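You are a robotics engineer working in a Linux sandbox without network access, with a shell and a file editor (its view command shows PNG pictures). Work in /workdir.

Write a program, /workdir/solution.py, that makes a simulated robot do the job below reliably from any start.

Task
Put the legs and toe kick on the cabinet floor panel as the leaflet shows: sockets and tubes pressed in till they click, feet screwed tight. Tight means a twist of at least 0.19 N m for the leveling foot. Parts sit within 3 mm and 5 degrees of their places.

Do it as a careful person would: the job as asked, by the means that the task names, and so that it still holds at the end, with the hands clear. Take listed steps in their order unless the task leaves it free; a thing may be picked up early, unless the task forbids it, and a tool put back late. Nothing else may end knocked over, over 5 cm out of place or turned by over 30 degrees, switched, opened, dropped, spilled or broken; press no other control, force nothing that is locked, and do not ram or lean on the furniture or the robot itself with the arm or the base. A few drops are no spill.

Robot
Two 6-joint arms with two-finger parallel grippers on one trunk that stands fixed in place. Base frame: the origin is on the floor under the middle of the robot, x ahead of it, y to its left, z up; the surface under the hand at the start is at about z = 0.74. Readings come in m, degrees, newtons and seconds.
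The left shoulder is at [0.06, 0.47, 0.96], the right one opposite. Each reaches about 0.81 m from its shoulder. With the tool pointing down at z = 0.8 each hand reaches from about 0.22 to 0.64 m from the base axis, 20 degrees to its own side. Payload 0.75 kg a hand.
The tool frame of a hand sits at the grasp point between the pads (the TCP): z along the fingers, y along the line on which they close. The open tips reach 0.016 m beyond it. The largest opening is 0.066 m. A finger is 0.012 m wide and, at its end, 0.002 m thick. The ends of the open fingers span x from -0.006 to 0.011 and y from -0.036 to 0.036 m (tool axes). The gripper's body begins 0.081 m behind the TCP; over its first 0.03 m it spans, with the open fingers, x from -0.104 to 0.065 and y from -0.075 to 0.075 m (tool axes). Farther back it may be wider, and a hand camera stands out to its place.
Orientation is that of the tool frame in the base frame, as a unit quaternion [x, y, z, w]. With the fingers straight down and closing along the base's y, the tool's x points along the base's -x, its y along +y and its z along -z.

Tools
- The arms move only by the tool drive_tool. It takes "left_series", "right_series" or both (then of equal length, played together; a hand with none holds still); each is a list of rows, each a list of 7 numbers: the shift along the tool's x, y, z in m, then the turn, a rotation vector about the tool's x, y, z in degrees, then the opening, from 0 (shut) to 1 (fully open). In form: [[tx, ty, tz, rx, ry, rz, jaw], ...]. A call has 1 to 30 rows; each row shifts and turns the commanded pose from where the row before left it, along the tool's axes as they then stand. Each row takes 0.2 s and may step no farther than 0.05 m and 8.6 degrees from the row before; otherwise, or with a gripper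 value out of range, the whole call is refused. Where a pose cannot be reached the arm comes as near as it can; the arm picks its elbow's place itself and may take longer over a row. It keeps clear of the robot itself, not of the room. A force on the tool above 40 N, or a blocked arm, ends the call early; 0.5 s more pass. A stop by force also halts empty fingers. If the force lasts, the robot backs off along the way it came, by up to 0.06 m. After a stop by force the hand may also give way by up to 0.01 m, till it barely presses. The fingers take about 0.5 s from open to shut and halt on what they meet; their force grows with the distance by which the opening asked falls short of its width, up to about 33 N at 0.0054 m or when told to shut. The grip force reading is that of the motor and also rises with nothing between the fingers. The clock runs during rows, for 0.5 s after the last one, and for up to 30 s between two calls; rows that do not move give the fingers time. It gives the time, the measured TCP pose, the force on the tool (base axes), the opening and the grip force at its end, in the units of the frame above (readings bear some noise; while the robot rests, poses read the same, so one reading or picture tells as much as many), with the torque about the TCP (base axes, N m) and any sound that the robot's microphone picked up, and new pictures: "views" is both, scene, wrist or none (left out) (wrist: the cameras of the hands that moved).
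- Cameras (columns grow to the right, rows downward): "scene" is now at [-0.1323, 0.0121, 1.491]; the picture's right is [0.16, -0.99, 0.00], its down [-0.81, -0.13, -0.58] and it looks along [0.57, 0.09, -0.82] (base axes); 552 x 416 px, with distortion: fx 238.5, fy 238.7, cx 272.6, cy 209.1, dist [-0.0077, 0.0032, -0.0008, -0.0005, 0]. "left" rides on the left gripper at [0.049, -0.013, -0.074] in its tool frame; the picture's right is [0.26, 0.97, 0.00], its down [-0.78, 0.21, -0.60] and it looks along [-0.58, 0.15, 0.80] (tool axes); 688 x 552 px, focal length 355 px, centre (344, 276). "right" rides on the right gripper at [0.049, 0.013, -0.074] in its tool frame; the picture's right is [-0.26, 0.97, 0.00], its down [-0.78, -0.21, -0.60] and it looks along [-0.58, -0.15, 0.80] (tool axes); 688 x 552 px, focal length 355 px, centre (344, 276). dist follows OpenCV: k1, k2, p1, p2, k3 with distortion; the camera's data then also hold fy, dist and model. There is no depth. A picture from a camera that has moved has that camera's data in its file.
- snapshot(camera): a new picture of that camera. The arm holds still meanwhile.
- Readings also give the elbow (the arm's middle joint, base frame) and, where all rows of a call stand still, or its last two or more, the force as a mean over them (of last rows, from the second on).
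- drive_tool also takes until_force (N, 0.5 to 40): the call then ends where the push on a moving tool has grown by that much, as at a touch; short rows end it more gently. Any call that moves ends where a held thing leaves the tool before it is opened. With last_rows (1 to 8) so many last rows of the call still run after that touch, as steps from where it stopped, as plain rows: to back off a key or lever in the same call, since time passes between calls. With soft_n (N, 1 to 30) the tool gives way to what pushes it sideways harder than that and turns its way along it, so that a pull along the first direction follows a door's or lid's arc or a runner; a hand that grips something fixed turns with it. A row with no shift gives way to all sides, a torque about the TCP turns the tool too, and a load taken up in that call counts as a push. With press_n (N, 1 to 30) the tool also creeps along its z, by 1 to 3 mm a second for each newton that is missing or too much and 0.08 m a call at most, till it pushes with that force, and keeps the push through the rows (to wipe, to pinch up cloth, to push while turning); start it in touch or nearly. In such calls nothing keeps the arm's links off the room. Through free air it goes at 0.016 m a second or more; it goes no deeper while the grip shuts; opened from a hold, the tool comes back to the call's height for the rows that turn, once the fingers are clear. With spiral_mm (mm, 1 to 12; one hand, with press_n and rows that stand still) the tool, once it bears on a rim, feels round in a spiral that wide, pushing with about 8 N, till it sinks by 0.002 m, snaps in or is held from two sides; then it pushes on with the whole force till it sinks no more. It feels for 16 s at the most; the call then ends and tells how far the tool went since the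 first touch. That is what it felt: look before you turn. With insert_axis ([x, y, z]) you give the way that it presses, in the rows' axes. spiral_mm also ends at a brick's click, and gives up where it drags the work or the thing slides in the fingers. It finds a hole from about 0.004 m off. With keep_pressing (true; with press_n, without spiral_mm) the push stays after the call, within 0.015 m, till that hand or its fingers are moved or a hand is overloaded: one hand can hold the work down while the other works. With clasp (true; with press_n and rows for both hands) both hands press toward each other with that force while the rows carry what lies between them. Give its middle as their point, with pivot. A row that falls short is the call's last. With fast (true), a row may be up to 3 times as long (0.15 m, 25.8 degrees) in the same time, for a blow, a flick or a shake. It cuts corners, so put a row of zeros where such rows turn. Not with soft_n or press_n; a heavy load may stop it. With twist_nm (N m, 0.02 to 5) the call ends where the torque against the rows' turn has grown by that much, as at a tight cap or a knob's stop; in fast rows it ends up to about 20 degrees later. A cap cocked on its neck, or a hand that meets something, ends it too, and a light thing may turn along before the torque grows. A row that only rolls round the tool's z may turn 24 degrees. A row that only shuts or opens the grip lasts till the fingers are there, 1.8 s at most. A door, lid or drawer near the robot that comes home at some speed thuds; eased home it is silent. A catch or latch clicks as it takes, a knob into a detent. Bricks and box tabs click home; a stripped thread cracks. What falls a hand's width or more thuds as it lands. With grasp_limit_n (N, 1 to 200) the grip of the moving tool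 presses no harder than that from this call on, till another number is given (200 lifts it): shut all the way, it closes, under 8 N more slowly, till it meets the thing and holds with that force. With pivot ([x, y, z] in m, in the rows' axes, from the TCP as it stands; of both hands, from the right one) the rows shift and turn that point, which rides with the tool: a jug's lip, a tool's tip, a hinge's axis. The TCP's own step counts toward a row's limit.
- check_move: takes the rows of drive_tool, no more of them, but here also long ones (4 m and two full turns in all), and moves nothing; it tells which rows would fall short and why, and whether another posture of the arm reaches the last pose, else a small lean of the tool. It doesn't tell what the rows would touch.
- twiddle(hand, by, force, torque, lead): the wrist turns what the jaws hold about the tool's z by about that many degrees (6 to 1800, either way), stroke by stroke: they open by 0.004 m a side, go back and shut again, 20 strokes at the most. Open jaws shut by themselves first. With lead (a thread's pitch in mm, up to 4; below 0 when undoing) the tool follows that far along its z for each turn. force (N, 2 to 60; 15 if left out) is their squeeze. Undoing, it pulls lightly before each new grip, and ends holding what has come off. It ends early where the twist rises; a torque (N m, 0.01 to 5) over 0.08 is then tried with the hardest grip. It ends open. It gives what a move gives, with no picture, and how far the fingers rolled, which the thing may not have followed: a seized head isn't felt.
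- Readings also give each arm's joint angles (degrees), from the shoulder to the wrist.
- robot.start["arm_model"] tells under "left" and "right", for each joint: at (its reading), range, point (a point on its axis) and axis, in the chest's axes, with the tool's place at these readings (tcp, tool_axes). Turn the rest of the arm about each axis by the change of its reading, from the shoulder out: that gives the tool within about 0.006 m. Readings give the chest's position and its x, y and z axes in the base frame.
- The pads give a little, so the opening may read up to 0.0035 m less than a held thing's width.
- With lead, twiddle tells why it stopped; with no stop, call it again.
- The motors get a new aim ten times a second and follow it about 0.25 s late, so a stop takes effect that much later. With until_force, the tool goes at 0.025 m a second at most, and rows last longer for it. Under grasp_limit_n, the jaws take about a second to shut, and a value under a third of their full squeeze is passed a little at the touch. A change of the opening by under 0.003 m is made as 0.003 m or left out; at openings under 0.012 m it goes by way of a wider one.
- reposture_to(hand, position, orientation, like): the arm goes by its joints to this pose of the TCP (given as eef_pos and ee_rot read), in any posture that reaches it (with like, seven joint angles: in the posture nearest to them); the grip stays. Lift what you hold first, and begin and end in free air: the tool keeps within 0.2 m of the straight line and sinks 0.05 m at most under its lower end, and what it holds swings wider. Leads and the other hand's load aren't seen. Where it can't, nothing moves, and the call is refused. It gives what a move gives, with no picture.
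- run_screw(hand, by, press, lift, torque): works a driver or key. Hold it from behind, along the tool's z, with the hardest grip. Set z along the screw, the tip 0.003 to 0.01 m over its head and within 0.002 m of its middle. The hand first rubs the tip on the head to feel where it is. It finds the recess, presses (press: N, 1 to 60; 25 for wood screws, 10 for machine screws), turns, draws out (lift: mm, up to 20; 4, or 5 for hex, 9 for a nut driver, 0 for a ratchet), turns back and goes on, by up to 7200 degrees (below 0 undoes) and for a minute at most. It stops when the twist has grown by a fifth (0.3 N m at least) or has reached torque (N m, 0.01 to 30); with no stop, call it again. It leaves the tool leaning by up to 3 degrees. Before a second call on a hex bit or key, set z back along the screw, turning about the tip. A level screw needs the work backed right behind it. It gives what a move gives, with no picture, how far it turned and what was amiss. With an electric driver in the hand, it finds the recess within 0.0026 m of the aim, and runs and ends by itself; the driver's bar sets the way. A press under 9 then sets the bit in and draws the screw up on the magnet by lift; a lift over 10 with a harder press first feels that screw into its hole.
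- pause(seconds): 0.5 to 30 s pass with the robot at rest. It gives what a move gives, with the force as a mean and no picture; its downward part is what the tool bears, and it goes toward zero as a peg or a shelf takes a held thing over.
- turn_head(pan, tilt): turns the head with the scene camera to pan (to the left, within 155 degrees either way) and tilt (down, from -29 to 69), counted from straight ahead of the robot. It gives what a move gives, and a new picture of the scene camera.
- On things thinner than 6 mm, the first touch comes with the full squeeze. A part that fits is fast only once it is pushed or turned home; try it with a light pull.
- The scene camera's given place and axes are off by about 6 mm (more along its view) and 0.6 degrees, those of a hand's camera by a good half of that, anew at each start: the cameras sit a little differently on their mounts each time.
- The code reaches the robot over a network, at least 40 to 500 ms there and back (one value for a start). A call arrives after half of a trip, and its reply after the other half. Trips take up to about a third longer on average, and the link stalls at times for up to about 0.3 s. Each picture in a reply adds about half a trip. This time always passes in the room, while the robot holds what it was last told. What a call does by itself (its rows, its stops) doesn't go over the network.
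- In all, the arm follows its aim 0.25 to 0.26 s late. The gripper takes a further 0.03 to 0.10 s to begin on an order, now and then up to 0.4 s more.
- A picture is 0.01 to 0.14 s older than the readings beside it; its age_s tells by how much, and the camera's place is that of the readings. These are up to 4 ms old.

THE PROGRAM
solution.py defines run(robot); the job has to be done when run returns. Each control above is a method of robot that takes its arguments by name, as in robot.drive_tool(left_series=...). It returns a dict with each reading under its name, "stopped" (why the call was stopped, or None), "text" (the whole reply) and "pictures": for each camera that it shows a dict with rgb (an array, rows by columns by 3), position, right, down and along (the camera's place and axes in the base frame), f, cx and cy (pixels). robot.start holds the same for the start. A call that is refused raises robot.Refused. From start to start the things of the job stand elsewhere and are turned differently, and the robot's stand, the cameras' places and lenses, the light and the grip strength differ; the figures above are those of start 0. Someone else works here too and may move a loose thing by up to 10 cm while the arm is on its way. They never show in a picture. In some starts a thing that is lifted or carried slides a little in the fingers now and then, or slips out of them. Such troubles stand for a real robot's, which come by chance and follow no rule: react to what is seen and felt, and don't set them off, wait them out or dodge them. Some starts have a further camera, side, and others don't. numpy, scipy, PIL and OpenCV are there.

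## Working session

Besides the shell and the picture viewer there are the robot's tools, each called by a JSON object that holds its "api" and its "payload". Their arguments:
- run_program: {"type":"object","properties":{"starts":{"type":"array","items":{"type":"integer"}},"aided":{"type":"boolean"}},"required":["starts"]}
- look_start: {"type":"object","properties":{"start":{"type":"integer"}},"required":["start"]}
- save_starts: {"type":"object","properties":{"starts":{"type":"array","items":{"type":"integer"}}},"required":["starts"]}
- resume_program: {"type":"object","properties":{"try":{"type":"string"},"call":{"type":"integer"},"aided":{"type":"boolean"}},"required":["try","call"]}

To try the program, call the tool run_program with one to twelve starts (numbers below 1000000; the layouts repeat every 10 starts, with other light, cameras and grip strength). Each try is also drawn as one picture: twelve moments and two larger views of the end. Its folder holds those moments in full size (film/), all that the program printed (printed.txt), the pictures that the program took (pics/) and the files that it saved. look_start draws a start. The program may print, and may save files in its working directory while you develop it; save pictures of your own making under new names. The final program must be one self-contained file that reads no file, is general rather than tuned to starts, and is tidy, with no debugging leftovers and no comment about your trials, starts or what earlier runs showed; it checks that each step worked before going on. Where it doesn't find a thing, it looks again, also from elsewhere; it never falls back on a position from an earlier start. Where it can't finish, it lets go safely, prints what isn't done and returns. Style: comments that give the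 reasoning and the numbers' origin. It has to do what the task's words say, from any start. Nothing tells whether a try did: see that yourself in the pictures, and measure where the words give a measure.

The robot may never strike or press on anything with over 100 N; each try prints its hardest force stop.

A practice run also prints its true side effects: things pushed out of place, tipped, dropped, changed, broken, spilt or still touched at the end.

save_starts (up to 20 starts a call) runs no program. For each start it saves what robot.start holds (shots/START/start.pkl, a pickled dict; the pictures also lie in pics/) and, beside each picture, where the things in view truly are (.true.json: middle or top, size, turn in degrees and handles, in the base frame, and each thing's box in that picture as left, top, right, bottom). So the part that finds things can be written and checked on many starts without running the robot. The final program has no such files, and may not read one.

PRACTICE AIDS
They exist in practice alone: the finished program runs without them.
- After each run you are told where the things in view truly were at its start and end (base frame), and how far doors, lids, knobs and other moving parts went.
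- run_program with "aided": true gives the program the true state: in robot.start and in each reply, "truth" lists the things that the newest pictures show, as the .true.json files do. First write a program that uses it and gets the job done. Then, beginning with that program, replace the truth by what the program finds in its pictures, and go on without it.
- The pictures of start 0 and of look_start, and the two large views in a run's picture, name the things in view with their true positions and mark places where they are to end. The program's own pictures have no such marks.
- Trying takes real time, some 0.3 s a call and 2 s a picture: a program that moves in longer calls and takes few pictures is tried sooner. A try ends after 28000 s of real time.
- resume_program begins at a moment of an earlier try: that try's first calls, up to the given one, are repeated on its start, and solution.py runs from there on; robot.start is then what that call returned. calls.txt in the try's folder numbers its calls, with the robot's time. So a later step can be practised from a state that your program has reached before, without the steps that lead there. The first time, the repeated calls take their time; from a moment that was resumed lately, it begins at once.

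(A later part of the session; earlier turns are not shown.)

```bash
cd /workdir; cat src/85_job.py
```

```text
# ---------------------------------------------------------------------------
# The job
# ---------------------------------------------------------------------------

# Heights of a part's origin over the panel (m): where it meets its seat's rim, and where it is home.
ENTRY = {SOCKET: 0.0, TUBE: 0.028, CLIP: 0.091, FOOT: 0.091, BOARD: 0.024}
HOME = {SOCKET: -0.011, TUBE: 0.005, CLIP: 0.028, FOOT: 0.071, BOARD: 0.0}
# A part is looked at from this far over its seat; a tube from higher, lest its end vanish against the black socket.
HOVER = {SOCKET: 0.025, TUBE: 0.045, CLIP: 0.025, FOOT: 0.025, BOARD: 0.09}
STEP_LEAD = 0.003 * 7.5 / 360      # the thread's pitch is 3 mm, and a stroke's poses are 7.5 degrees apart
# The wrist's reading includes up to 0.15 N m of its own friction; this leaves half as much again as the 0.19 asked for.
TIGHT = 0.44
BOARD_X = -0.1125       # its slots then have the tongues in their middle

# The leaflet's order. The rear legs come first in each step, so that no arm has to reach over the front ones.
SEATS = [Thing(kind, shift(*np.multiply(leg, MM), HOME[kind])) for kind in (SOCKET, TUBE, CLIP, FOOT)
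         for leg in (LEGS[:2] if kind is CLIP else LEGS[2:] + LEGS[:2])] + [Thing(BOARD, shift(x=BOARD_X))]


def describe(seat):
    x, y = seat.pose[:2, 3]
    return f"the {seat.kind.name}" + (f" at the {'front' if x < 0 else 'rear'} {'left' if y > 0 else 'right'}" if y else "")


def leanings(shifts):
    """The steps of a foot whose leg tips over its socket's edge, so that the foot moves aside by these shifts.

    The foot's middle is 88 mm over the panel, and the edge 28 mm from the axis."""
    tips = np.degrees(shifts[..., ::-1] * [-1, 1] / 0.088)
    return np.concatenate([shifts, 0.22 * norm(shifts)[..., None], tips, 0 * tips[..., :1]], -1)


class Job(Handler):
    def __init__(self, robot):
        super().__init__(robot)
        self.errors = (Trouble, robot.Refused)
        self.done = 0           # how many of SEATS are finished
        self.cleared = []       # things that have been moved out of the way once
        self.threaded = False   # whether the foot in work is on its thread

    @property
    def caught(self):
        """Whether the part in work is on its thread, or has clicked and not popped out since."""
        return self.threaded or self.link.heard.rfind("snap") > self.link.heard.rfind("pop")

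    # -- Seeing the seats

    def sight_assembly(self, view, near, but=None):
        """The panel's pose as the view has it round the pose `near`. It lies loose and may have slid."""
        world = self.world
        things = [world.panel] + [part.moved(world.panel.pose) for part in world.fitted if part is not but]
        others = world.loose + [arm.held for arm in self.arms if arm.load] + ([but.moved(world.panel.pose)] if but else [])
        seen = fit([view], things, others, at(near), [0.003, 0.003, 0.001, 0.15, 0.15, 0.5], (6, 3, 2, 1.2))
        if seen.share < 0.7:
            wider = search([view], things, others, at(near), [0.02, 0.02, 0.001, 0.15, 0.15, 3],
                           steps(0.024, 0.002, span(4, 2)), blur=4)
            seen = max(seen, wider, key=lambda result: result.merit)
        trace("seat", "", view, things, seen, at(near))
        if seen.sought < 25:
            return world.panel.pose     # the view shows next to nothing of it
        if seen.share < 0.45:
            raise Trouble("the panel is not where it was")
        pose = seen.move @ world.panel.pose
        world.panel.pose = level(pose, PANEL_Z)
        return pose

    def sight_part(self, view, part):
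        """Where the view shows a part of the assembly, or None. Notes in `part` how it sits on the panel."""
        world, kind = self.world, part.kind
        panel = self.sight_assembly(view, world.panel.pose @ part.pose, but=part)
        thing = part.moved(panel)
        others = [other.moved(panel @ inv(world.panel.pose)) for other in world.known() if other.kind is PANEL
                  or norm(other.middle - part.moved(world.panel.pose).middle) > 1e-6]
        frame = thing.pose @ shift(z=kind.middle[2])
        sigma = [0.001, 0.001, 0.004, 0.7, 0.7, 6 if kind is CLIP else 0.7]
        seen = fit_part(view, thing, others, frame, sigma, (8, 4, 2, 1.2))
        if seen.share < 0.7:
            heights = np.arange(HOME[kind], ENTRY[kind] + 0.001, 0.001) - part.pose[2, 3]
            moves = grid(span(0.002, 0.001), span(0.002, 0.001), heights, [0], [0], [0])
            if kind is FOOT:
                moves = np.vstack([moves, leanings(grid(span(0.033, 0.0015), span(0.033, 0.0015)))])
            wider = search([view], [thing], others, frame, [0.003, 0.003, 0.01, 2, 2, 10], moves, blur=4)
            seen = max(seen, wider, key=lambda result: result.merit)
        trace("part", kind.name, view, thing, seen, frame)
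        if seen.share < 0.4:
            return None
        part.pose = inv(panel) @ seen.move @ thing.pose
        return seen.move @ thing.pose

    def examine(self, seat, arm=None):
        """How far the part in work is off its seat, as a step. It is looked at from up to three sides."""
        world, part = self.world, self.world.fitted[-1]
        for azimuth in ([None] if arm else []) + [0, 120, 240]:
            view = arm.look() if azimuth is None else self.look_at(part.moved(world.panel.pose).middle,
                                                                   azimuths=span(60, 20) + azimuth)
            if view and self.sight_part(view, part) is not None:
                off = to_step(inv(seat.pose) @ part.pose)
                off[3:] = angle(part.pose[:3, 2], UP), 0, wrap(heading(part.pose[:3, 0]), part.kind.symmetry or 1e-9)
                trace("off", (off * [1000, 1000, 1000, 1, 1, 1]).round(1))
                return off
        if not self.caught:
            world.fitted.pop()
        raise Trouble(f"{describe(seat)} is not in its place")

    # -- Getting a part into its seat

    def lower(self, arm, rim):
        """Set the held part on the pose `rim`, correcting sideways while there is air under it."""
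        T = rim @ inv(arm.load.pose)
        for height in (0.011, 0.006, 0.004, 0.003):
            check(arm.slide(shift(z=height) @ T, exact=True))
            miss = (arm.held.pose - rim)[:3, 3]
            if height < 0.01 and (norm(miss[:2]) < 0.0008 or miss[2] < 0.001):
                break
        trace("over", mm(inv(at(rim)) @ at(arm.held.pose)))
        check(arm.slide(shift(z=-0.002) @ T, exact=True))

    def wiggle_in(self, arm, rim):
        """Press lightly and stir, so that the chamfers lead the part in. Tells whether it sank.

        The panel slides at about 6 N, so the stirring stays at half of that."""
        def depth():
            trace("wiggle", mm(inv(rim) @ arm.held.pose), arm.force)
            return rim[2, 3] - arm.held.pose[2, 3]

        circle = np.radians(np.arange(12) * 60)
        for sideways in (0, 1.8, 3):
            stir = sideways * np.stack([np.cos(circle), np.sin(circle), 0 * circle], 1)
            check(arm.push(np.vstack([0 * UP, *stir[:12 * bool(sideways)], 0 * UP]) - 5 * UP))
            if 0.0015 < depth() < 0.004:
                check(arm.push(-11 * UP))       # it has found the hole, but is a tight fit
            if depth() > 0.004:
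                return True
        return False

    def enter(self, arm, place):
        """Get the held part started in its seat, posed at `place` on the panel. Returns the seat as seen."""
        rise = ENTRY[arm.load.kind] - HOME[arm.load.kind]
        for offset in [(0, 0), (0, 0), (2, 0), (-2, 0), (0, 2), (0, -2)]:
            goal = self.world.panel.pose @ place
            goal = self.sight_assembly(self.bring(arm, goal, HOVER[arm.load.kind] + rise), goal) @ place
            rim = shift(*np.multiply(offset, MM), rise) @ goal
            self.lower(arm, rim)
            if self.wiggle_in(arm, rim):
                return goal
            arm.push(0 * UP, rest=0)
            check(arm.slide(shift(z=0.02) @ arm.here, 0.02, rest=0))
        raise Trouble(f"the {arm.load.kind.name} does not go in")

    def press(self, arm, most):
        """Push down harder and harder, till it clicks."""
        clicks = self.link.heard.count("snap")
        for force in np.arange(12, most + 1, 6):
            stopped = arm.push(-force * UP)
            trace("push", force, arm.here[:3, 3], arm.force, "snap" * (self.link.heard.count("snap") - clicks), stopped and stopped[:60])
            if self.link.heard.count("snap") > clicks or stopped:
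                break
        arm.push(0 * UP)

    def slide_on(self, arm, place):
        """Lower a clip along its tube, and aim its tongue just before it lands."""
        goal = self.world.panel.pose @ place
        for height in (0.008, -0.002):
            x, y = arm.held.pose[:2, 3]
            check(arm.slide(shift(x - goal[0, 3], y - goal[1, 3], height) @ goal @ inv(arm.load.pose), exact=True))
            trace("slid", mm(inv(goal) @ arm.held.pose), arm.force)
            if height > 0:
                goal = self.sight_assembly(self.inspect(arm), goal) @ place
        arm.push(-4 * UP)
        arm.push(0 * UP)

    def install(self, carry, seat):
        world, arm, kind = self.world, carry.arm, seat.kind
        place = inv(world.panel.pose) @ carry.place
        if kind is BOARD:
            self.hang(arm, seat)
        else:
            goal = self.enter(arm, place)
        if kind is TUBE:
            # It has dropped in askew, as the arm gives unevenly; it would jam if pressed like that.
            arm.push(0 * UP, rest=0)
            check(arm.slide(shift(z=min(arm.held.pose[2, 3] - goal[2, 3], 0.007)) @ goal @ inv(arm.load.pose)))
            trace("straight", mm(inv(goal) @ arm.held.pose), arm.force)
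        if kind in (SOCKET, TUBE):
            self.press(arm, 30)     # from about 33 N on it slides in the fingers
        elif kind is CLIP:
            self.slide_on(arm, place)
        else:
            arm.push(0 * UP)
        height = (inv(world.panel.pose) @ arm.held.pose)[2, 3]
        try:
            self.let_go(arm, kind.width)
        finally:
            world.fitted.append(seat.moved(shift(z=max(height - HOME[kind], 0) * (not self.caught))))

    # -- Finishing a part that is in its seat

    def easiest(self, frame, holds, opening, things, costs=0):
        """The arm that most easily takes one of these poses in the frame, coming along its fingers; and that pose."""
        way = frame @ holds @ shift(z=-np.linspace(0, BACK_OFF, 4))[:, None]
        room = hand_room(way, opening, things).min(0)
        costs = costs + np.where(room > 0, np.maximum(0.005 - room, 0) / 0.002, np.inf)
        costs = costs + [effort(arm, way[0]) + effort(arm, way[-1]) + np.nan_to_num(norm(arm.joints(way[0]) - arm.q)) / 200
                         for arm in self.arms]
        if np.isinf(costs).all():
            raise Trouble("no hand can get there")
        side, index = np.unravel_index(costs.argmin(), costs.shape)
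        return self.arms[side], holds[index]

    def poke(self, part):
        """Press on a part's top, or into its mouth, with the shut fingers: there nothing can slide."""
        world, top = self.world, part.kind.corners[:, 2].max()
        frame = at(world.panel.pose @ part.pose)
        arm, hold = self.easiest(shift(z=0.012) @ frame, grasp(AZIMUTHS[:, None], span(35, 5), top, 0).reshape(-1, 4, 4),
                                 0.0, world.things())
        self.travel(arm, arm.joints(shift(z=0.04) @ frame @ hold))
        pose = self.sight_part(arm.look(), part)
        if pose is None:
            raise Trouble(f"the {part.kind.name} can't be seen from above")
        T = at(pose @ shift(z=top)) @ shift(z=-top) @ hold
        arm.grip(0, grasp_limit_n=FULL_GRIP)
        check(arm.descend(shift(z=0.003) @ T, 0.0015)
              or arm.slide(shift(z=-0.002 if part.kind is FOOT else -0.026) @ T, 0.005, exact=True))
        self.press(arm, 24 if part.kind is FOOT else 36)        # the robot stops at 40 N
        check(arm.slide(shift(z=0.04) @ T))
        arm.grip(OPEN)
        return arm

    def straddle(self, foot):
        """Bring open fingers round a foot. Returns the arm, and the poses of a stroke about the leg's axis."""
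        world = self.world
        strokes = {arm: screw_stroke(world, arm, world.panel.pose @ foot.pose) for arm in self.arms}
        arm = max(strokes, key=lambda arm: len(strokes[arm]))
        stroke = inv(at(world.panel.pose @ foot.pose)) @ strokes[arm]
        trace("screw", arm.side, len(stroke))
        if len(stroke) < 6:
            raise Trouble("no hand can turn the foot")
        arm.opening = OPEN
        self.travel(arm, arm.joints(at(world.panel.pose @ foot.pose) @ stroke[0] @ shift(z=-0.045)))
        pose = self.sight_part(arm.look(), foot)
        if pose is None:
            raise Trouble("the foot can't be made out")
        stroke = at(pose @ shift(z=0.027)) @ shift(z=-0.027) @ stroke
        check(arm.slide(stroke[0] @ shift(z=-0.018), exact=True) or arm.descend(stroke[0]))
        return arm, stroke

    @staticmethod
    def twist(arm, poses):
        """Turn the hand through poses that begin where it is: by its last joint alone if it is upright."""
        if angle(poses[0, :3, 2], -UP) < 5:
            return arm.roll(arm.joints(poses)[-1, 5] - arm.joints(poses)[0, 5])
        return arm.follow(poses, 0.02, exact=True)

    def run_in(self, arm, poses):
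        """One quick stroke. Sockets are only a push fit, and a few newtons sideways
        on the foot rock them loose; so the squeeze is light."""
        arm.grip(0, rest=1, grasp_limit_n=5)
        stopped = arm.push(-3 * UP, rest=0) or self.twist(arm, poses)
        # So light a hold may count as lost; that only ends the stroke.
        check(stopped and "left the tool" not in stopped and stopped)

    def tighten(self, arm, poses):
        """One stroke in small steps, till the wrist feels enough twist. Tells whether it did."""
        # The pads slip at about 0.034 N m for each newton of squeeze, which caps the twist at 0.6 N m.
        arm.grip(0, rest=1, grasp_limit_n=18)
        check(arm.push(-6 * UP, rest=0))
        for step in zip(poses[:-1], poses[1:]):
            check(self.twist(arm, np.array(step)))
            torque = self.link.readings[arm.side + "_wrist_torque"] @ -arm.here[:3, 2]
            trace("tighten", round(torque, 2), self.link.readings[arm.side + "_grasp_force"], arm.force, arm.q[5].round(1))
            if torque > TIGHT:
                return True
        return False

    def screw(self, foot, seat):
        """Turn a foot till it is tight, or till its leg begins to lean. Tells whether it is tight.

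        Pads that slip on round a stuck foot roll off it sideways and lever the leg out. So quick strokes
        end 1 mm short of home, by the pictures and by the turns counted, or as soon as the two disagree."""
        arm, stroke = self.straddle(foot)
        self.threaded, tight = True, False
        seen = counted = foot.pose[2, 3] - HOME[FOOT]
        for _ in range(40):
            count = int((counted - 0.001) / STEP_LEAD)
            quick = count > 5 and seen < counted + 0.0015
            poses = stroke[:count + 1 if quick else 9]
            if quick:
                self.run_in(arm, poses)
            else:
                tight = self.tighten(arm, poses)
            reached = max(np.abs(arm.joints(poses) - arm.q).sum(1).argmin(), 1)
            trace("stroke", round(seen * 1000, 1), 5 if quick else 18, reached, len(poses), self.link.readings[arm.side + "_wrist_torque"][2], arm.force, mm(inv(at(poses[reached])) @ at(arm.here))[:3], round(counted * 1000, 1))
            arm.push(0 * UP, rest=0)
            arm.grip(OPEN, rest=1, grasp_limit_n=FULL_GRIP)
            check(self.twist(arm, poses[reached::-1]))
            if self.sight_part(arm.look(), foot) is None:
                raise Trouble("the foot can't be made out")
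            if tight or norm((foot.pose - seat.pose)[:2, 3]) > 0.003:
                break
            before, seen = seen, foot.pose[2, 3] - HOME[FOOT]
            counted = min(counted - reached * STEP_LEAD, seen)
            stroke = shift(z=seen - before) @ stroke
            miss = (arm.here - stroke[0])[:3, 3]
            if norm(miss[:2]) > 0.002 or abs(miss[2]) > 0.005:
                check(arm.descend(stroke[0]))
        check(arm.back_off(0.045))
        return tight

    def stand_up(self, foot, seat):
        """Take a leg that has been levered half out of its holes by the foot, and tip it back."""
        world = self.world
        holds = grasp(AZIMUTHS[:, None], span(30, 10), 0.027, 0.012).reshape(-1, 4, 4)
        arm, hold = self.easiest(world.panel.pose @ foot.pose, holds, OPEN, world.things())
        arm.opening = OPEN
        self.travel(arm, arm.joints(world.panel.pose @ foot.pose @ hold @ shift(z=-BACK_OFF)))
        pose = self.sight_part(arm.look(), foot)
        if pose is None:
            raise Trouble("the foot can't be made out")
        check(arm.slide(pose @ hold @ shift(z=-0.012), exact=True) or arm.settle(pose @ hold, 0.0015, 2))
        arm.grip(0, grasp_limit_n=12)
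        rise = leanings((foot.pose @ shift(*FOOT.middle) - seat.pose)[:2, 3])[2]
        upright = shift(*seat.pose[:2, 3], foot.pose[2, 3] - rise)
        check(arm.slide(pose @ inv(foot.pose) @ upright @ hold, 0.004, exact=True) or arm.push(-10 * UP))
        foot.pose = upright
        arm.push(0 * UP, rest=0)
        arm.grip(OPEN, grasp_limit_n=FULL_GRIP)
        check(arm.back_off())

    def take_back(self):
        """Count the part in work as loose again, to be taken out and fitted anew."""
        self.world.loose.append(self.world.fitted.pop().moved(self.world.panel.pose))

    def finish(self, seat, arm):
        """Drive the part in work home, and see that it is. Tells whether it is done."""
        kind, part = seat.kind, self.world.fitted[-1]
        if kind is BOARD:
            return self.check_board(seat)
        off = self.examine(seat, arm)
        astray = norm(off[:2]) > 0.004 or off[3] > 6
        if not self.caught and (astray or (kind is CLIP and (abs(off[5]) > 4 or off[2] > 0.003))):
            self.take_back()
            return False
        if kind is FOOT:
            tight = not astray and self.screw(part, seat)
            if norm((part.pose - seat.pose)[:2, 3]) > 0.004:
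                self.stand_up(part, seat)
            # The turning may have worked the leg up a little.
            return norm(self.examine(seat, self.poke(part))[:3]) < 0.003 and tight
        # A part that is right down after three of the hardest pushes has clicked unheard.
        for _ in range(3 if kind is not CLIP else 0):
            if self.caught and off[2] < 0.003:
                break
            off = self.examine(seat, self.poke(part))
        return norm(off[:2]) < 0.003 and off[2] < 0.003

    # -- The toe kick

    def aim_clip(self, clip, seat):
        """Swing a clip's tongue to the front with one fingertip, as far as a hand can get at it.

        The hand comes to rest only roughly where it is sent, but the fingers go just where they are told."""
        world, tongue, gap, opening = self.world, shift(x=-0.036), 0.03, 0.056
        yaw, roll, flip, lean = grid(span(30, 15), [0, 12, 24, 36], [0, 180], span(50, 10)).T
        ways = turn("z", yaw) @ turn("x", -roll) @ shift(y=-gap / 2) @ grasp(flip, lean, 0, 0)
        side = 1
        for count in range(7):
            # The fingertip is to end at the tongue's edge, 8 mm under its top.
            mirror, edge = np.diag([1, side, 1, 1]), seat.pose @ tongue @ shift(y=side * 0.0074, z=0.024)
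            holds = mirror @ ways @ mirror
            legs = [part for part in world.fitted if part is not clip]
            costs = np.where(hand_room(edge @ holds, gap, legs) > 0.003, (yaw / 20) ** 2 + (roll / 40) ** 2, np.inf)
            try:
                arm, hold = self.easiest(world.panel.pose @ edge, holds, opening, world.things(), costs)
            except Trouble:
                return
            arm.opening = opening
            self.travel(arm, arm.joints(world.panel.pose @ edge @ hold @ shift(z=-BACK_OFF)))
            pose = self.sight_part(arm.look(), clip)
            if pose is None:
                raise Trouble(f"{describe(seat)} can't be made out")
            miss = (inv(seat.pose) @ clip.pose @ tongue)[1, 3]
            trace("clip miss", round(miss * 1000, 1), heading(clip.pose[:3, 0]).round(1), side, arm.side, mm(hold))
            if abs(miss) < 0.0009 + 0.0002 * count:
                return
            if miss * side < 0:
                side = -side
                continue
            edge = pose @ inv(clip.pose) @ edge
            check(arm.slide(edge @ hold @ shift(z=-0.018), exact=True) or arm.settle(edge @ hold, 0.002, 2))
            short = side * (inv(edge) @ arm.here @ inv(hold))[1, 3] / abs(hold[1, 1])
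            # So light a limit makes the fingers shut slowly; a knock would send the clip spinning.
            arm.grip(gap - 2 * short, rest=4, grasp_limit_n=2)
            trace("nudged", arm.gap, round(gap - 2 * short, 4), mm(inv(edge @ hold) @ arm.here))
            arm.grip(opening, grasp_limit_n=FULL_GRIP)
            check(arm.back_off())

    def hang(self, arm, seat):
        """Lower the board in front of the legs, move its pockets over the tongues, and let it down onto them."""
        world, aside = self.world, shift(x=-0.006)
        self.bring(arm, world.panel.pose @ seat.pose @ aside, ENTRY[BOARD] + HOVER[BOARD])
        for offset in (0, 0, 0.002, -0.002):
            check(arm.slide(shift(z=0.042) @ world.panel.pose @ seat.pose @ aside @ inv(arm.load.pose), exact=True))
            self.sight_assembly(arm.look(), world.panel.pose @ seat.pose)
            self.inspect(arm)
            goal = world.panel.pose @ seat.pose @ shift(y=offset)
            self.lower(arm, goal @ shift(0.0005, 0, ENTRY[BOARD]))
            for height in (0.016, 0.009, 0.003, -0.002):
                check(arm.slide(shift(z=height) @ goal @ inv(arm.load.pose), exact=True))
                trace("sunk", mm(inv(goal) @ arm.held.pose), arm.force)
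                if arm.held.pose[2, 3] > goal[2, 3] + height + 0.007:
                    break
            else:
                arm.push(0 * UP)
                return
            arm.push(0 * UP, rest=0)
            check(arm.slide(shift(z=goal[2, 3] + 0.042 - arm.held.pose[2, 3]) @ arm.here, rest=0))
        raise Trouble("the board's pockets do not take the tongues")

    def check_board(self, seat):
        """Tells whether the board hangs. Beside a tongue instead of on it, a pocket would hold it 8 mm off."""
        world = self.world
        for arm in self.arms:
            self.park(arm)
        self.take_back()
        board = world.loose[-1]
        pose = self.sight_board(board, board.pose, [0.005, 0.005, 0.001, 0.3, 0.3, 1], steps(0.012, 0.002, span(2, 1)))
        board.pose = level(pose, PANEL_Z)
        pockets = np.array([[0, -0.135, 0], [0, 0.135, 0]])
        misses = apply(inv(world.panel.pose @ seat.pose) @ board.pose, pockets) - pockets
        trace("board misses", (misses * 1000).round(1).ravel())
        if np.abs(misses).max() > 0.0035:
            return False
        world.fitted.append(world.loose.pop().moved(inv(world.panel.pose)))
        return True

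    # -- Step by step

    def plan(self, parts, seat):
        world = self.world
        goal, rise = world.panel.pose @ seat.pose, ENTRY[seat.kind] - HOME[seat.kind] + HOVER[seat.kind]
        if not parts:
            raise Trouble(f"no {seat.kind.name} is to be found")
        if seat.kind is BOARD:
            carry = plan_board(world, parts[0], goal)
        else:
            carry = plan_carry(world, parts, goal, rise)
        if carry is None:
            raise Trouble(f"no hand can bring {describe(seat)}")
        trace("==", describe(seat), carry.arm.side, round(carry.cost, 1), carry.final, carry.cant, "tilts",
              angle((carry.part.pose @ carry.hold)[:3, 2], -UP).round(), angle((carry.place @ carry.hold)[:3, 2], -UP).round())
        return carry

    def make_way(self, seat):
        """Move one thing that blocks a part, or fetch a part that the legs will block. Tells whether there was one.

        While the table is still full, only the way to the sockets is cleared."""
        world, order = self.world, [*KIT, BOARD]
        legs = [other.moved(world.panel.pose) for other in SEATS[self.done:] if other.kind in (TUBE, FOOT)]

        for part in world.lying(SOCKET) if seat.kind is SOCKET else [part for part in world.loose if part.kind in KIT]:
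            # Parts of an earlier step will be gone by then.
            later = [other for other in world.loose if order.index(other.kind) > order.index(part.kind)]
            far = too_far(world, part)
            bearable = hardship(world, part, [], far) + STOPOVER
            carry = plan_drag(world, part) if far else None
            if carry and carry.cost < 1.25 * bearable + 2:
                trace("== drag", part.kind.name, carry.arm.side, round(carry.cost, 1), round(bearable, 1), carry.arm.joints(part.pose @ carry.hold).round(), mm(carry.hold))
                self.drag(carry)
                return True
            if hardship(world, part, later + legs * (part.kind is not SOCKET), far) > bearable:
                costs = [hardship(world, part, [other], far) for other in later]
                thing = later[np.argmax(costs)] if max(costs, default=0) > bearable - STOPOVER / 2 else part
                if thing.kind is BOARD:
                    carry = plan_board(world, thing)
                else:
                    goal = next(other for other in SEATS[self.done:] if other.kind is thing.kind).moved(world.panel.pose)
                    carry = plan_carry(world, [thing], goal.pose, HOVER[thing.kind], legs)
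                if carry and thing not in self.cleared:
                    trace("== make way", thing.kind.name, carry.arm.side, round(carry.cost, 1), carry.cant, mm(carry.place))
                    self.take(carry)
                    self.set_down(carry.arm, carry.place)
                    self.cleared.append(world.loose[-1])
                    return True
        return False

    def advance(self, seat):
        """One more move toward this seat's part being done. Tells whether it is."""
        world, arm = self.world, None
        if len(world.fitted) == self.done:
            if self.make_way(seat):
                return False
            # The clips turn freely, and may have crept round while the feet went on.
            for part, its_seat in zip(world.fitted, SEATS):
                if seat.kind is BOARD and part.kind is CLIP:
                    self.aim_clip(part, its_seat)
            carry = self.plan(world.lying(seat.kind), seat)
            self.threaded, self.link.heard = False, ""
            self.take(carry)
            if not carry.final:
                self.set_down(carry.arm, carry.place)
                return False
            self.install(carry, seat)
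            arm = carry.arm
            checkpoint(self)
        return self.finish(seat, arm)

    def begin(self):
        world = self.world
        self.get_bearings()
        self.survey()
        # Parts are set down only among the places where things lay at first: that is table for sure.
        corners = np.concatenate([apply(thing.pose, thing.kind.corners) for thing in world.known()])
        seen = np.zeros(IN_REACH.shape, bool)
        seen[tuple(np.round((corners - MAP[0, 0])[:, :2] / CELL).astype(int).T)] = True
        world.table = MAP[::5, ::5][(grown(hull(seen), -0.02) & grown(world.top, -0.04))[::5, ::5]]

    def work(self):
        """Seat by seat. After any trouble the hands are freed and everything is looked at anew."""
        moves, muddled = 0, False
        while self.done < len(SEATS) and moves < 20:
            seat, moves = SEATS[self.done], moves + 1
            try:
                if self.world.table is None:
                    self.begin()
                elif muddled:
                    for arm in self.arms:
                        self.clear_off(arm)
                    self.survey()
                muddled = False
                checkpoint(self)
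                if self.advance(seat):
                    if seat.kind is not CLIP:
                        self.world.fitted[-1] = replace(seat)
                    self.done, moves = self.done + 1, 0
                    for arm in self.arms:
                        arm.shunned = []
                    trace("DONE", describe(seat))
            except self.errors as trouble:
                print(f"While fitting {describe(seat)}: {trouble}")
                trace("TROUBLE", trouble)
                for arm in self.arms:
                    arm.shunned.append(arm.q)
                muddled = True

    def leave(self):
        """Put down what is still held, and take the hands away."""
        for arm in self.arms if self.world.table is not None else []:
            try:
                self.clear_off(arm)
                self.park(arm)
            except self.errors as trouble:
                print(f"While taking the {arm.side} hand away: {trouble}")
        left = [describe(seat) for seat in SEATS[self.done:]]
        print("Not done: " + ", ".join(left) if left else "The legs and the toe kick are on.")
```

```bash
cd /workdir; cat src/80_hand.py src/75_rig.py
```

```text
# ---------------------------------------------------------------------------
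# Taking, carrying and letting go
# ---------------------------------------------------------------------------

PADS = np.array([PAD_X, 0, 0.005])      # where the pads bear, in the tool's frame
FULL_GRIP = 200                         # lifts the limit on the squeeze


def fit_part(view, part, others, frame, sigma, scales):
    """Like fit. A clip is tried at several turns, since its ring would fit at any."""
    spins = span(24, 8) if part.kind is CLIP else np.zeros(1)
    fits = []
    for spin in part.pose @ turn("z", spins) @ inv(part.pose):
        seen = fit([view], [part.moved(spin)], others, frame, sigma, scales)
        fits.append(replace(seen, move=seen.move @ spin))
    return max(fits, key=lambda result: result.merit)


class Handler(Rig):
    def seize(self, carry):
        """Look at a part once more from close by, and shut the fingers on it."""
        world, arm, part, kind = self.world, carry.arm, carry.part, carry.part.kind
        hold = tipped(carry.cant) @ carry.hold
        arm.opening = OPEN if carry.cant else access((part.pose @ hold)[None], kind.width, world.things(part))[1][0]
        self.travel(arm, arm.joints(part.pose @ hold @ shift(z=-BACK_OFF)))
        frame, sigma, moves = shift(*part.middle), [0.004, 0.004, 0.002, 0.3, 0.3, 4], steps(0.008, 0.001, span(24 * (kind is CLIP), 4))
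        if kind is BOARD:
            # Seen from above, little tells how far along it the hand is.
            part.pose = self.sight_board(part, part.pose, [0.005, 0.005, 0.001, 0.3, 0.3, 1], steps(0.012, 0.002))
            frame, sigma, moves = part.pose, [0.003, 0.001, 0.001, 0.3, 0.3, 1], grid(span(0.006, 0.001), *[[0]] * 4, span(1, 1))
        view = arm.look()
        seen = search([view], [part], world.known(part), frame, sigma, moves, blur=2)
        trace("take", kind.name, view, part, seen)
        if seen.share > 0.45:
            part.pose = seen.move @ part.pose
        elif kind is not BOARD:
            world.loose.remove(part)
            raise Trouble(f"the {kind.name} is not where it was")
        if kind is TUBE and check_ends(view, part, world.known(part)):
            raise Trouble("the tube lies the other way round")
        T = part.pose @ hold
        stopped = arm.slide(T @ shift(z=-0.012), exact=True) or arm.settle(T, 0.0015, 2)
        # At the end of its reach the arm may fall a little short.
        check(norm((arm.here - T)[:3, 3]) > 0.005 and stopped)
        trace("at grasp", mm(inv(T) @ arm.here), arm.force)
        arm.grip(0, grasp_limit_n=FULL_GRIP)
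        trace("gripped", arm.gap, arm.force)
        # The pads centre the part and lay its axis in their plane, and the board's length too.
        pose = inv(arm.here) @ part.pose @ tipped(carry.cant)
        righting = from_step([0, 0, 0, *np.degrees(np.cross(pose[:3, 2], pose[:3, 2] * [1, 0, 1]))])
        pose = shift(*PADS) @ righting @ shift(*-PADS) @ pose
        if kind is BOARD:
            pose = pose @ turn("z", wrap(heading(pose[1]), 180))
        pose[1, 3] = 0
        arm.load = replace(part, pose=pose)
        world.loose.remove(part)
        if not arm.holds:
            raise Trouble(f"the fingers missed the {kind.name}")

    def take(self, carry):
        world, arm, kind = self.world, carry.arm, carry.part.kind
        self.seize(carry)
        # Straight up for as long as it is on a leg or close to something.
        for _ in range(5):
            stopped = arm.slide(shift(z=0.025) @ arm.here, 0.02, rest=0)
            points = apply(arm.held.pose, kind.outline)
            if stopped or min(clearance(points, 0, world.known()), points[:, 2].min() - TABLE_Z) > 0.01:
                break
        check(stopped != "out of reach" and stopped)
        self.inspect(arm)

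    def sight_board(self, board, frame, sigma, moves):
        """The board's pose as the head sees it against the panel; a hand that is over it sees it only edge on."""
        world, view = self.world, self.head_view()
        others = [thing for thing in world.loose if thing is not board] + [thing for arm in self.arms for thing in bulk(arm)]
        seen = fit([view], world.assembly, others + [board], world.panel.pose, [0.003, 0.003, 0.001, 0.1, 0.1, 0.5], (3, 2, 1.2))
        trace("head", "", view, world.assembly, seen, world.panel.pose)
        view.pose = inv(seen.move) @ view.pose
        seen = search([view], [board], world.assembly + others, frame, sigma, moves, blur=1.2)
        trace("held", "board", view, board, seen, frame)
        if seen.share < 0.6:
            raise Trouble("the board is not where it was")
        return seen.move @ board.pose

    def inspect(self, arm):
        """Look how the load sits in the fingers. It may have slid between the pads, or turned about them."""
        if not arm.holds:
            raise Trouble(f"the {arm.load.kind.name} has slipped")
        view, part, tool, others = arm.look(), arm.held, arm.here, self.world.known()
        if part.kind is BOARD:
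            frame = part.pose @ shift(*apply(inv(arm.load.pose), PADS[None])[0])
            slides = grid([0], span(0.02, 0.002), span(0.016, 0.002), span(24, 1), [0], [0])
            pose = self.sight_board(part, frame, [0.001, 0.006, 0.002, 5, 0.5, 0.5], slides)
            arm.load = replace(part, pose=inv(tool) @ pose)
            return view
        frame = part.pose @ shift(z=apply(inv(arm.load.pose), PADS[None])[0, 2])
        frame = frame @ turn("z", heading(tool[:3, 1] @ frame[:3, :3]) - 90)
        # A wide search for edges may be led astray by what lies behind the part.
        fits = [fit_part(view, part, others, frame, [0.002, 0.0007, 0.003, 0.5, 2, 2], scales)
                for scales in ((10, 5, 2.5, 1.5), (3, 2, 1.5))]
        slides = grid(span(0.018, 0.0015), [0], span(0.018, 0.0015), [0], span(6, 3), [0])
        for lean in span(90, 15) if max(result.share for result in fits) < 0.7 else []:
            tipping = frame @ turn("y", lean) @ inv(frame)
            wider = search([view], [part.moved(tipping)], others, tipping @ frame, [0.008, 0.0007, 0.008, 0.5, 6, 4], slides, 5)
            fits.append(replace(wider, move=wider.move @ tipping))
        seen = max(fits, key=lambda result: result.merit)
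        trace("held", part.kind.name, view, part, seen, frame)
        if seen.share < 0.45:
            raise Trouble(f"the {part.kind.name} can't be made out in the fingers")
        arm.load = part.moved(inv(tool) @ seen.move)
        return view

    def bring(self, arm, place, height):
        """Carry the load to this height over a place, and return the view from there."""
        for _ in range(3):
            before, T = arm.load.pose, place @ inv(arm.load.pose)
            if (table_room(T, arm.gap) < -0.004 or hand_room(T, arm.gap, self.world.things()) < -0.003
                    or arm.slack(arm.joints(T)) < -2):
                raise Trouble(f"the {arm.load.kind.name} has slid too far in the fingers")
            self.travel(arm, arm.joints(shift(z=height) @ T))
            view = self.inspect(arm)
            if norm(apply(arm.load.pose, arm.load.kind.corners) - apply(before, arm.load.kind.corners)).max() < 0.007:
                return view
        raise Trouble(f"the {arm.load.kind.name} keeps sliding in the fingers")

    def let_go(self, arm, width):
        """Open as far as there is room round something this wide, and back off."""
        arm.load = None
        arm.grip(access(arm.here[None], width, self.world.things())[1][0])
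        check(arm.back_off())
        arm.confirm_aim()

    def set_down(self, arm, place):
        self.bring(arm, place, 0.03)
        T = place @ inv(arm.load.pose)
        check(arm.slide(shift(z=0.008) @ T, exact=True) or arm.slide(shift(z=-0.002) @ T, 0.005, exact=True))
        if arm.held.pose[2, 3] > place[2, 3] + 0.002:
            arm.push(-3 * UP)
        trace("down", mm(inv(place) @ arm.held.pose), arm.force)
        self.leave_at(arm, place)

    def drag(self, carry):
        arm, way = carry.arm, carry.place @ inv(carry.part.pose)
        self.seize(carry)
        check(arm.slide(shift(z=0.001) @ way @ arm.here, 0.008))
        trace("dragged", mm(inv(way @ carry.part.pose) @ arm.held.pose), arm.force, arm.gap)
        self.leave_at(arm, way @ carry.part.pose)

    def leave_at(self, arm, place):
        part = replace(arm.load, pose=place)
        try:
            self.let_go(arm, part.kind.width)
        finally:
            self.world.loose.append(part)

    def clear_off(self, arm):
        """Get a hand out from among the things, and rid of what it holds."""
        if not arm.holds:
            arm.load = None
            arm.grip(arm.gap + 0.012)
        for _ in range(6):
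            if self.world.room(arm, arm.q[None])[0] > 0.012 and arm.here[2, 3] > TABLE_Z + 0.07:
                break
            inward = 0.012 * unit((arm.shoulder - arm.here[:3, 3]) * [1, 1, 0])
            ways = [shift(z=0.025) @ arm.here, shift(*inward[:2], 0.025) @ arm.here, arm.here @ shift(z=-0.025)]
            for T in ways if arm.load else ways[::-1]:
                if arm.slide(T, 0.02) != "out of reach":
                    break
        try:
            if arm.load:
                self.set_down(arm, resting_place(self.world, arm))
        except Trouble:
            if arm.holds:
                self.abandon(arm)
            raise
        arm.opening = OPEN

    def abandon(self, arm):
        """Let a load that can't be stood up properly down on the nearest free place, or else on what is under it."""
        world, middle = self.world, arm.held.middle
        for spot in sorted(free_spots(world, world.things()), key=lambda spot: norm(spot - middle)):
            q = arm.joints(shift(*(spot - middle)[:2]) @ arm.here)
            if arm.slack(q) > 0 and world.path(arm, q):
                self.travel(arm, q)
                break
        T = arm.here
        while arm.slack(arm.joints(T)) > -3 and world.room(arm, arm.joints(T[None]))[0] > 0.001:
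            T = shift(z=-0.002) @ T
        arm.slide(T)
        self.let_go(arm, arm.load.kind.width)


# ---------------------------------------------------------------------------
# Getting about and looking round
# ---------------------------------------------------------------------------

KIT = {SOCKET: 4, TUBE: 4, CLIP: 2, FOOT: 4}


def viewpoints(world, arm, target, distances, azimuths=range(0, 360, 20), elevations=range(35, 90, 10)):
    """Postures in which the hand's camera has the target just above the fingers, with the hand
    over the tallest part. Returns them with their cameras' distances and elevations."""
    azimuth, elevation, roll, distance = grid(azimuths, elevations, range(0, 360, 30), distances).T
    camera = (shift(*target) @ turn("z", azimuth) @ turn("y", 90 + elevation) @ shift(z=-distance)
              @ turn("z", roll) @ turn("x", -14))
    T = camera @ inv(arm.camera())
    q = arm.joints(T)
    good = ((arm.slack(q) > 5) & (arm.qualms(q) < 1) & (table_room(T, OPEN) > 0.115)
            & (T[:, 2, 2] < -0.2) & (T[:, 0, 3] > TABLE_EDGE))
    good[good] = world.room(arm, q[good]) > 0.015 if good.any() else False
    return q[good], distance[good], elevation[good]


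def check(stopped):
    if stopped:
        raise Trouble(stopped)


class Rig:
    def __init__(self, robot):
        self.link = Link(robot)
        self.arms = [Arm(side, self.link) for side in ("left", "right")]
        self.world = World(self.arms)

    @staticmethod
    def parking(arm):
        """Folded, high, and swung outward so that the head sees the whole table."""
        return np.array([55 * np.sign(arm.shoulder[1]), -25, 105, 0, 90, 0])

    def park(self, arm):
        if np.abs(arm.q - self.parking(arm)).max() > 5:
            self.travel(arm, self.parking(arm), alone=False)

    def travel(self, arm, q, alone=True):
        """Unless it holds something, the other arm gets out of the way first."""
        for other in self.arms:
            if alone and other is not arm and not other.load:
                self.park(other)
        way = self.world.path(arm, q) if arm.slack(q) > -3 else None
        if way is None:
            raise Trouble(f"the {arm.side} arm has no free way")
        check(arm.move(way))
        arm.confirm_aim()

    def get_bearings(self):
        """Find panel, table and board with the head, and then the arms' errors by the panel."""
        world = self.world
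        for arm in self.arms:
            # Nothing is known yet, so each hand rises and draws back before it swings.
            q = self.parking(arm)
            check(arm.move([[arm.q[0], *q[1:]], q]))
        for pan, tilt in ((12, 50), (25, 55), (0, 45), (-20, 50)):
            picture = self.link.call("turn_head", pan=pan, tilt=tilt)["pictures"]["scene"]
            view = View(picture, camera_pose(picture))
            pose = find_panel(view, [])
            if pose is not None:
                world.panel = Thing(PANEL, level(pose, PANEL_Z))
                world.head = view.pose = world.panel.pose @ inv(pose) @ view.pose
                find_room(view, world)
                board = find_board(view, world)
                if board:
                    world.loose = [board]
                    break
        else:
            raise Trouble("the panel and the board are not in sight")
        for arm in self.arms:
            self.calibrate(arm)

    def calibrate(self, arm):
        """Sight the panel in postures that differ as much as they can."""
        world, sightings = self.world, []
        postures, distances, _ = viewpoints(world, arm, world.panel.middle, (0.26, 0.32, 0.4, 0.48))
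        merit = np.exp(-distances / 0.3 - (postures[:, 3] / 130) ** 2 - (postures[:, 5] / 300) ** 2)
        novelty = np.full(len(postures), 150.0)
        pans = grid([0], [0], [0], span(8, 1), span(8, 1), span(7.5, 2.5))
        for _ in range(14 if len(postures) else 0):
            q = postures[np.argmax(merit * novelty)]
            novelty = np.minimum(novelty, norm((postures - q) * [2, 1, 1, 1, 1, 0.6]))
            if world.path(arm, q) is None:
                continue
            self.travel(arm, q)
            view = arm.look()
            seen = search([view], [world.panel], world.loose, view.pose, [0.015] * 3 + [5] * 3, pans, 4, 4)
            trace("calib", arm.side, view, world.panel, seen, view.pose, q.round())
            if seen.share > 0.6:
                sightings.append((dict(self.link.readings), inv(seen.move) @ view.pose))
                misses = arm.calibrate(sightings)
                trace("misses", misses.round(1), arm.errors[:6].round(1), arm.errors[15:18] * 1000)
                if len(sightings) == 6:
                    return
        if len(sightings) < 4:
            raise Trouble(f"the {arm.side} hand's camera does not see the panel well")

    def head_view(self):
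        return View(self.link.call("snapshot", camera="scene")["pictures"]["scene"], self.world.head)

    def look_at(self, target, arm=None, **limits):
        """A near view of the target, or None: from this arm, or else the one that gets it most easily."""
        options = []
        for looker in [arm] if arm else self.arms:
            postures, distances, elevations = viewpoints(self.world, looker, target, (0.2, 0.26, 0.34), **limits)
            if len(postures):
                eyes = (looker.tool(postures) @ looker.camera())[:, :3, 3]
                sight_lines = np.linspace(eyes, target + 0.06 * unit(eyes - target), 30, axis=1)
                free = clearance(sight_lines, 0.012, self.world.known()) > 0
                costs = distances / 0.03 + np.abs(elevations - 55) / 15 + np.abs(postures - looker.q).max(1) / 50
                options += [(cost, looker, q) for cost, q in zip(costs[free], postures[free])]
        for _, looker, q in sorted(options, key=lambda option: option[0])[:8]:
            if self.world.path(looker, q) is not None:
                self.travel(looker, q)
                return looker.look()
        return None

    def missing(self):
        """The kinds of which a part is neither fitted nor known to lie somewhere."""
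        parts = self.world.fitted + self.world.loose + [arm.load for arm in self.arms if arm.load]
        return [kind for kind, count in KIT.items() if sum(part.kind is kind for part in parts) < count]

    def survey(self):
        """Bring the world up to date: the head shows where things are, a hand's camera what they are."""
        world = self.world
        for arm in self.arms:
            self.park(arm)
        view = self.head_view()
        self.forget_moved(view)
        clues = spots(oddities(view, world, world.known()), 0.3)
        # What the head can't see lies behind the board; after that the whole table is swept.
        behind = [point for board in world.lying(BOARD) for point in
                  apply(board.pose, grid([0.08 * np.sign(board.pose[0, 0])], [0, -0.13, 0.13], [PART_HEIGHT]))]
        sweep = MAP[::40, ::40][(world.top & IN_REACH)[::40, ::40]] + PART_HEIGHT * UP
        for targets in (clues, behind, sweep):
            # One arm's side first, so that the arms take turns only once.
            for target in sorted(targets, key=lambda point: (point[1] < world.panel.middle[1], -world.inset(point))):
                if self.missing() and (targets is not clues or all(norm(target - part.middle) > 0.035 for part in world.loose)):
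                    self.name_parts(self.look_at(target))

    def forget_moved(self, view):
        """Drop from the world what the head's view shows not to be there; find the panel and the board anew."""
        world = self.world
        pose = find_panel(view, world.fitted)
        if pose is not None and np.abs(to_step(inv(world.panel.pose) @ pose) * [1, 1, 0, 0, 0, 0.004]).max() > 0.005:
            world.panel.pose = level(pose, PANEL_Z)
        board = find_board(view, world)
        for known in world.lying(BOARD) if board else []:
            known.pose = board.pose
        big = world.assembly + world.lying(BOARD)
        odd = oddities(view, world, big)
        for part in list(world.loose):
            cells = np.nonzero(norm(MAP[..., :2] - part.middle[:2]) < 0.016)
            in_sight = clearance(np.linspace(MAP[cells] + 0.03 * UP, view.eye, 200).reshape(-1, 3), 0, big) > 0
            if part.kind is not BOARD and in_sight and odd[cells].mean() < 0.3:
                trace("forgotten", part.kind.name, part.middle)
                world.loose.remove(part)

    def name_parts(self, view):
        """Add the parts that this view shows near and whole."""
        world, tried = self.world, []
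        while view and self.missing():
            near = [spot for spot in spots(oddities(view, world, world.known())) if norm(spot - view.eye) < 0.37
                    and all(norm(spot - other) > 0.03 for other in tried)
                    and view.shows(view.project(spot + grid([-0.035, 0.035], [-0.035, 0.035], [0]))).all()]
            if not near:
                break
            tried.append(min(near, key=lambda spot: norm(spot - view.eye)))
            part = identify(view, world, tried[-1], KIT, [] if world.table is None else self.missing())
            if part and part.kind in self.missing():
                world.loose.append(part)
```

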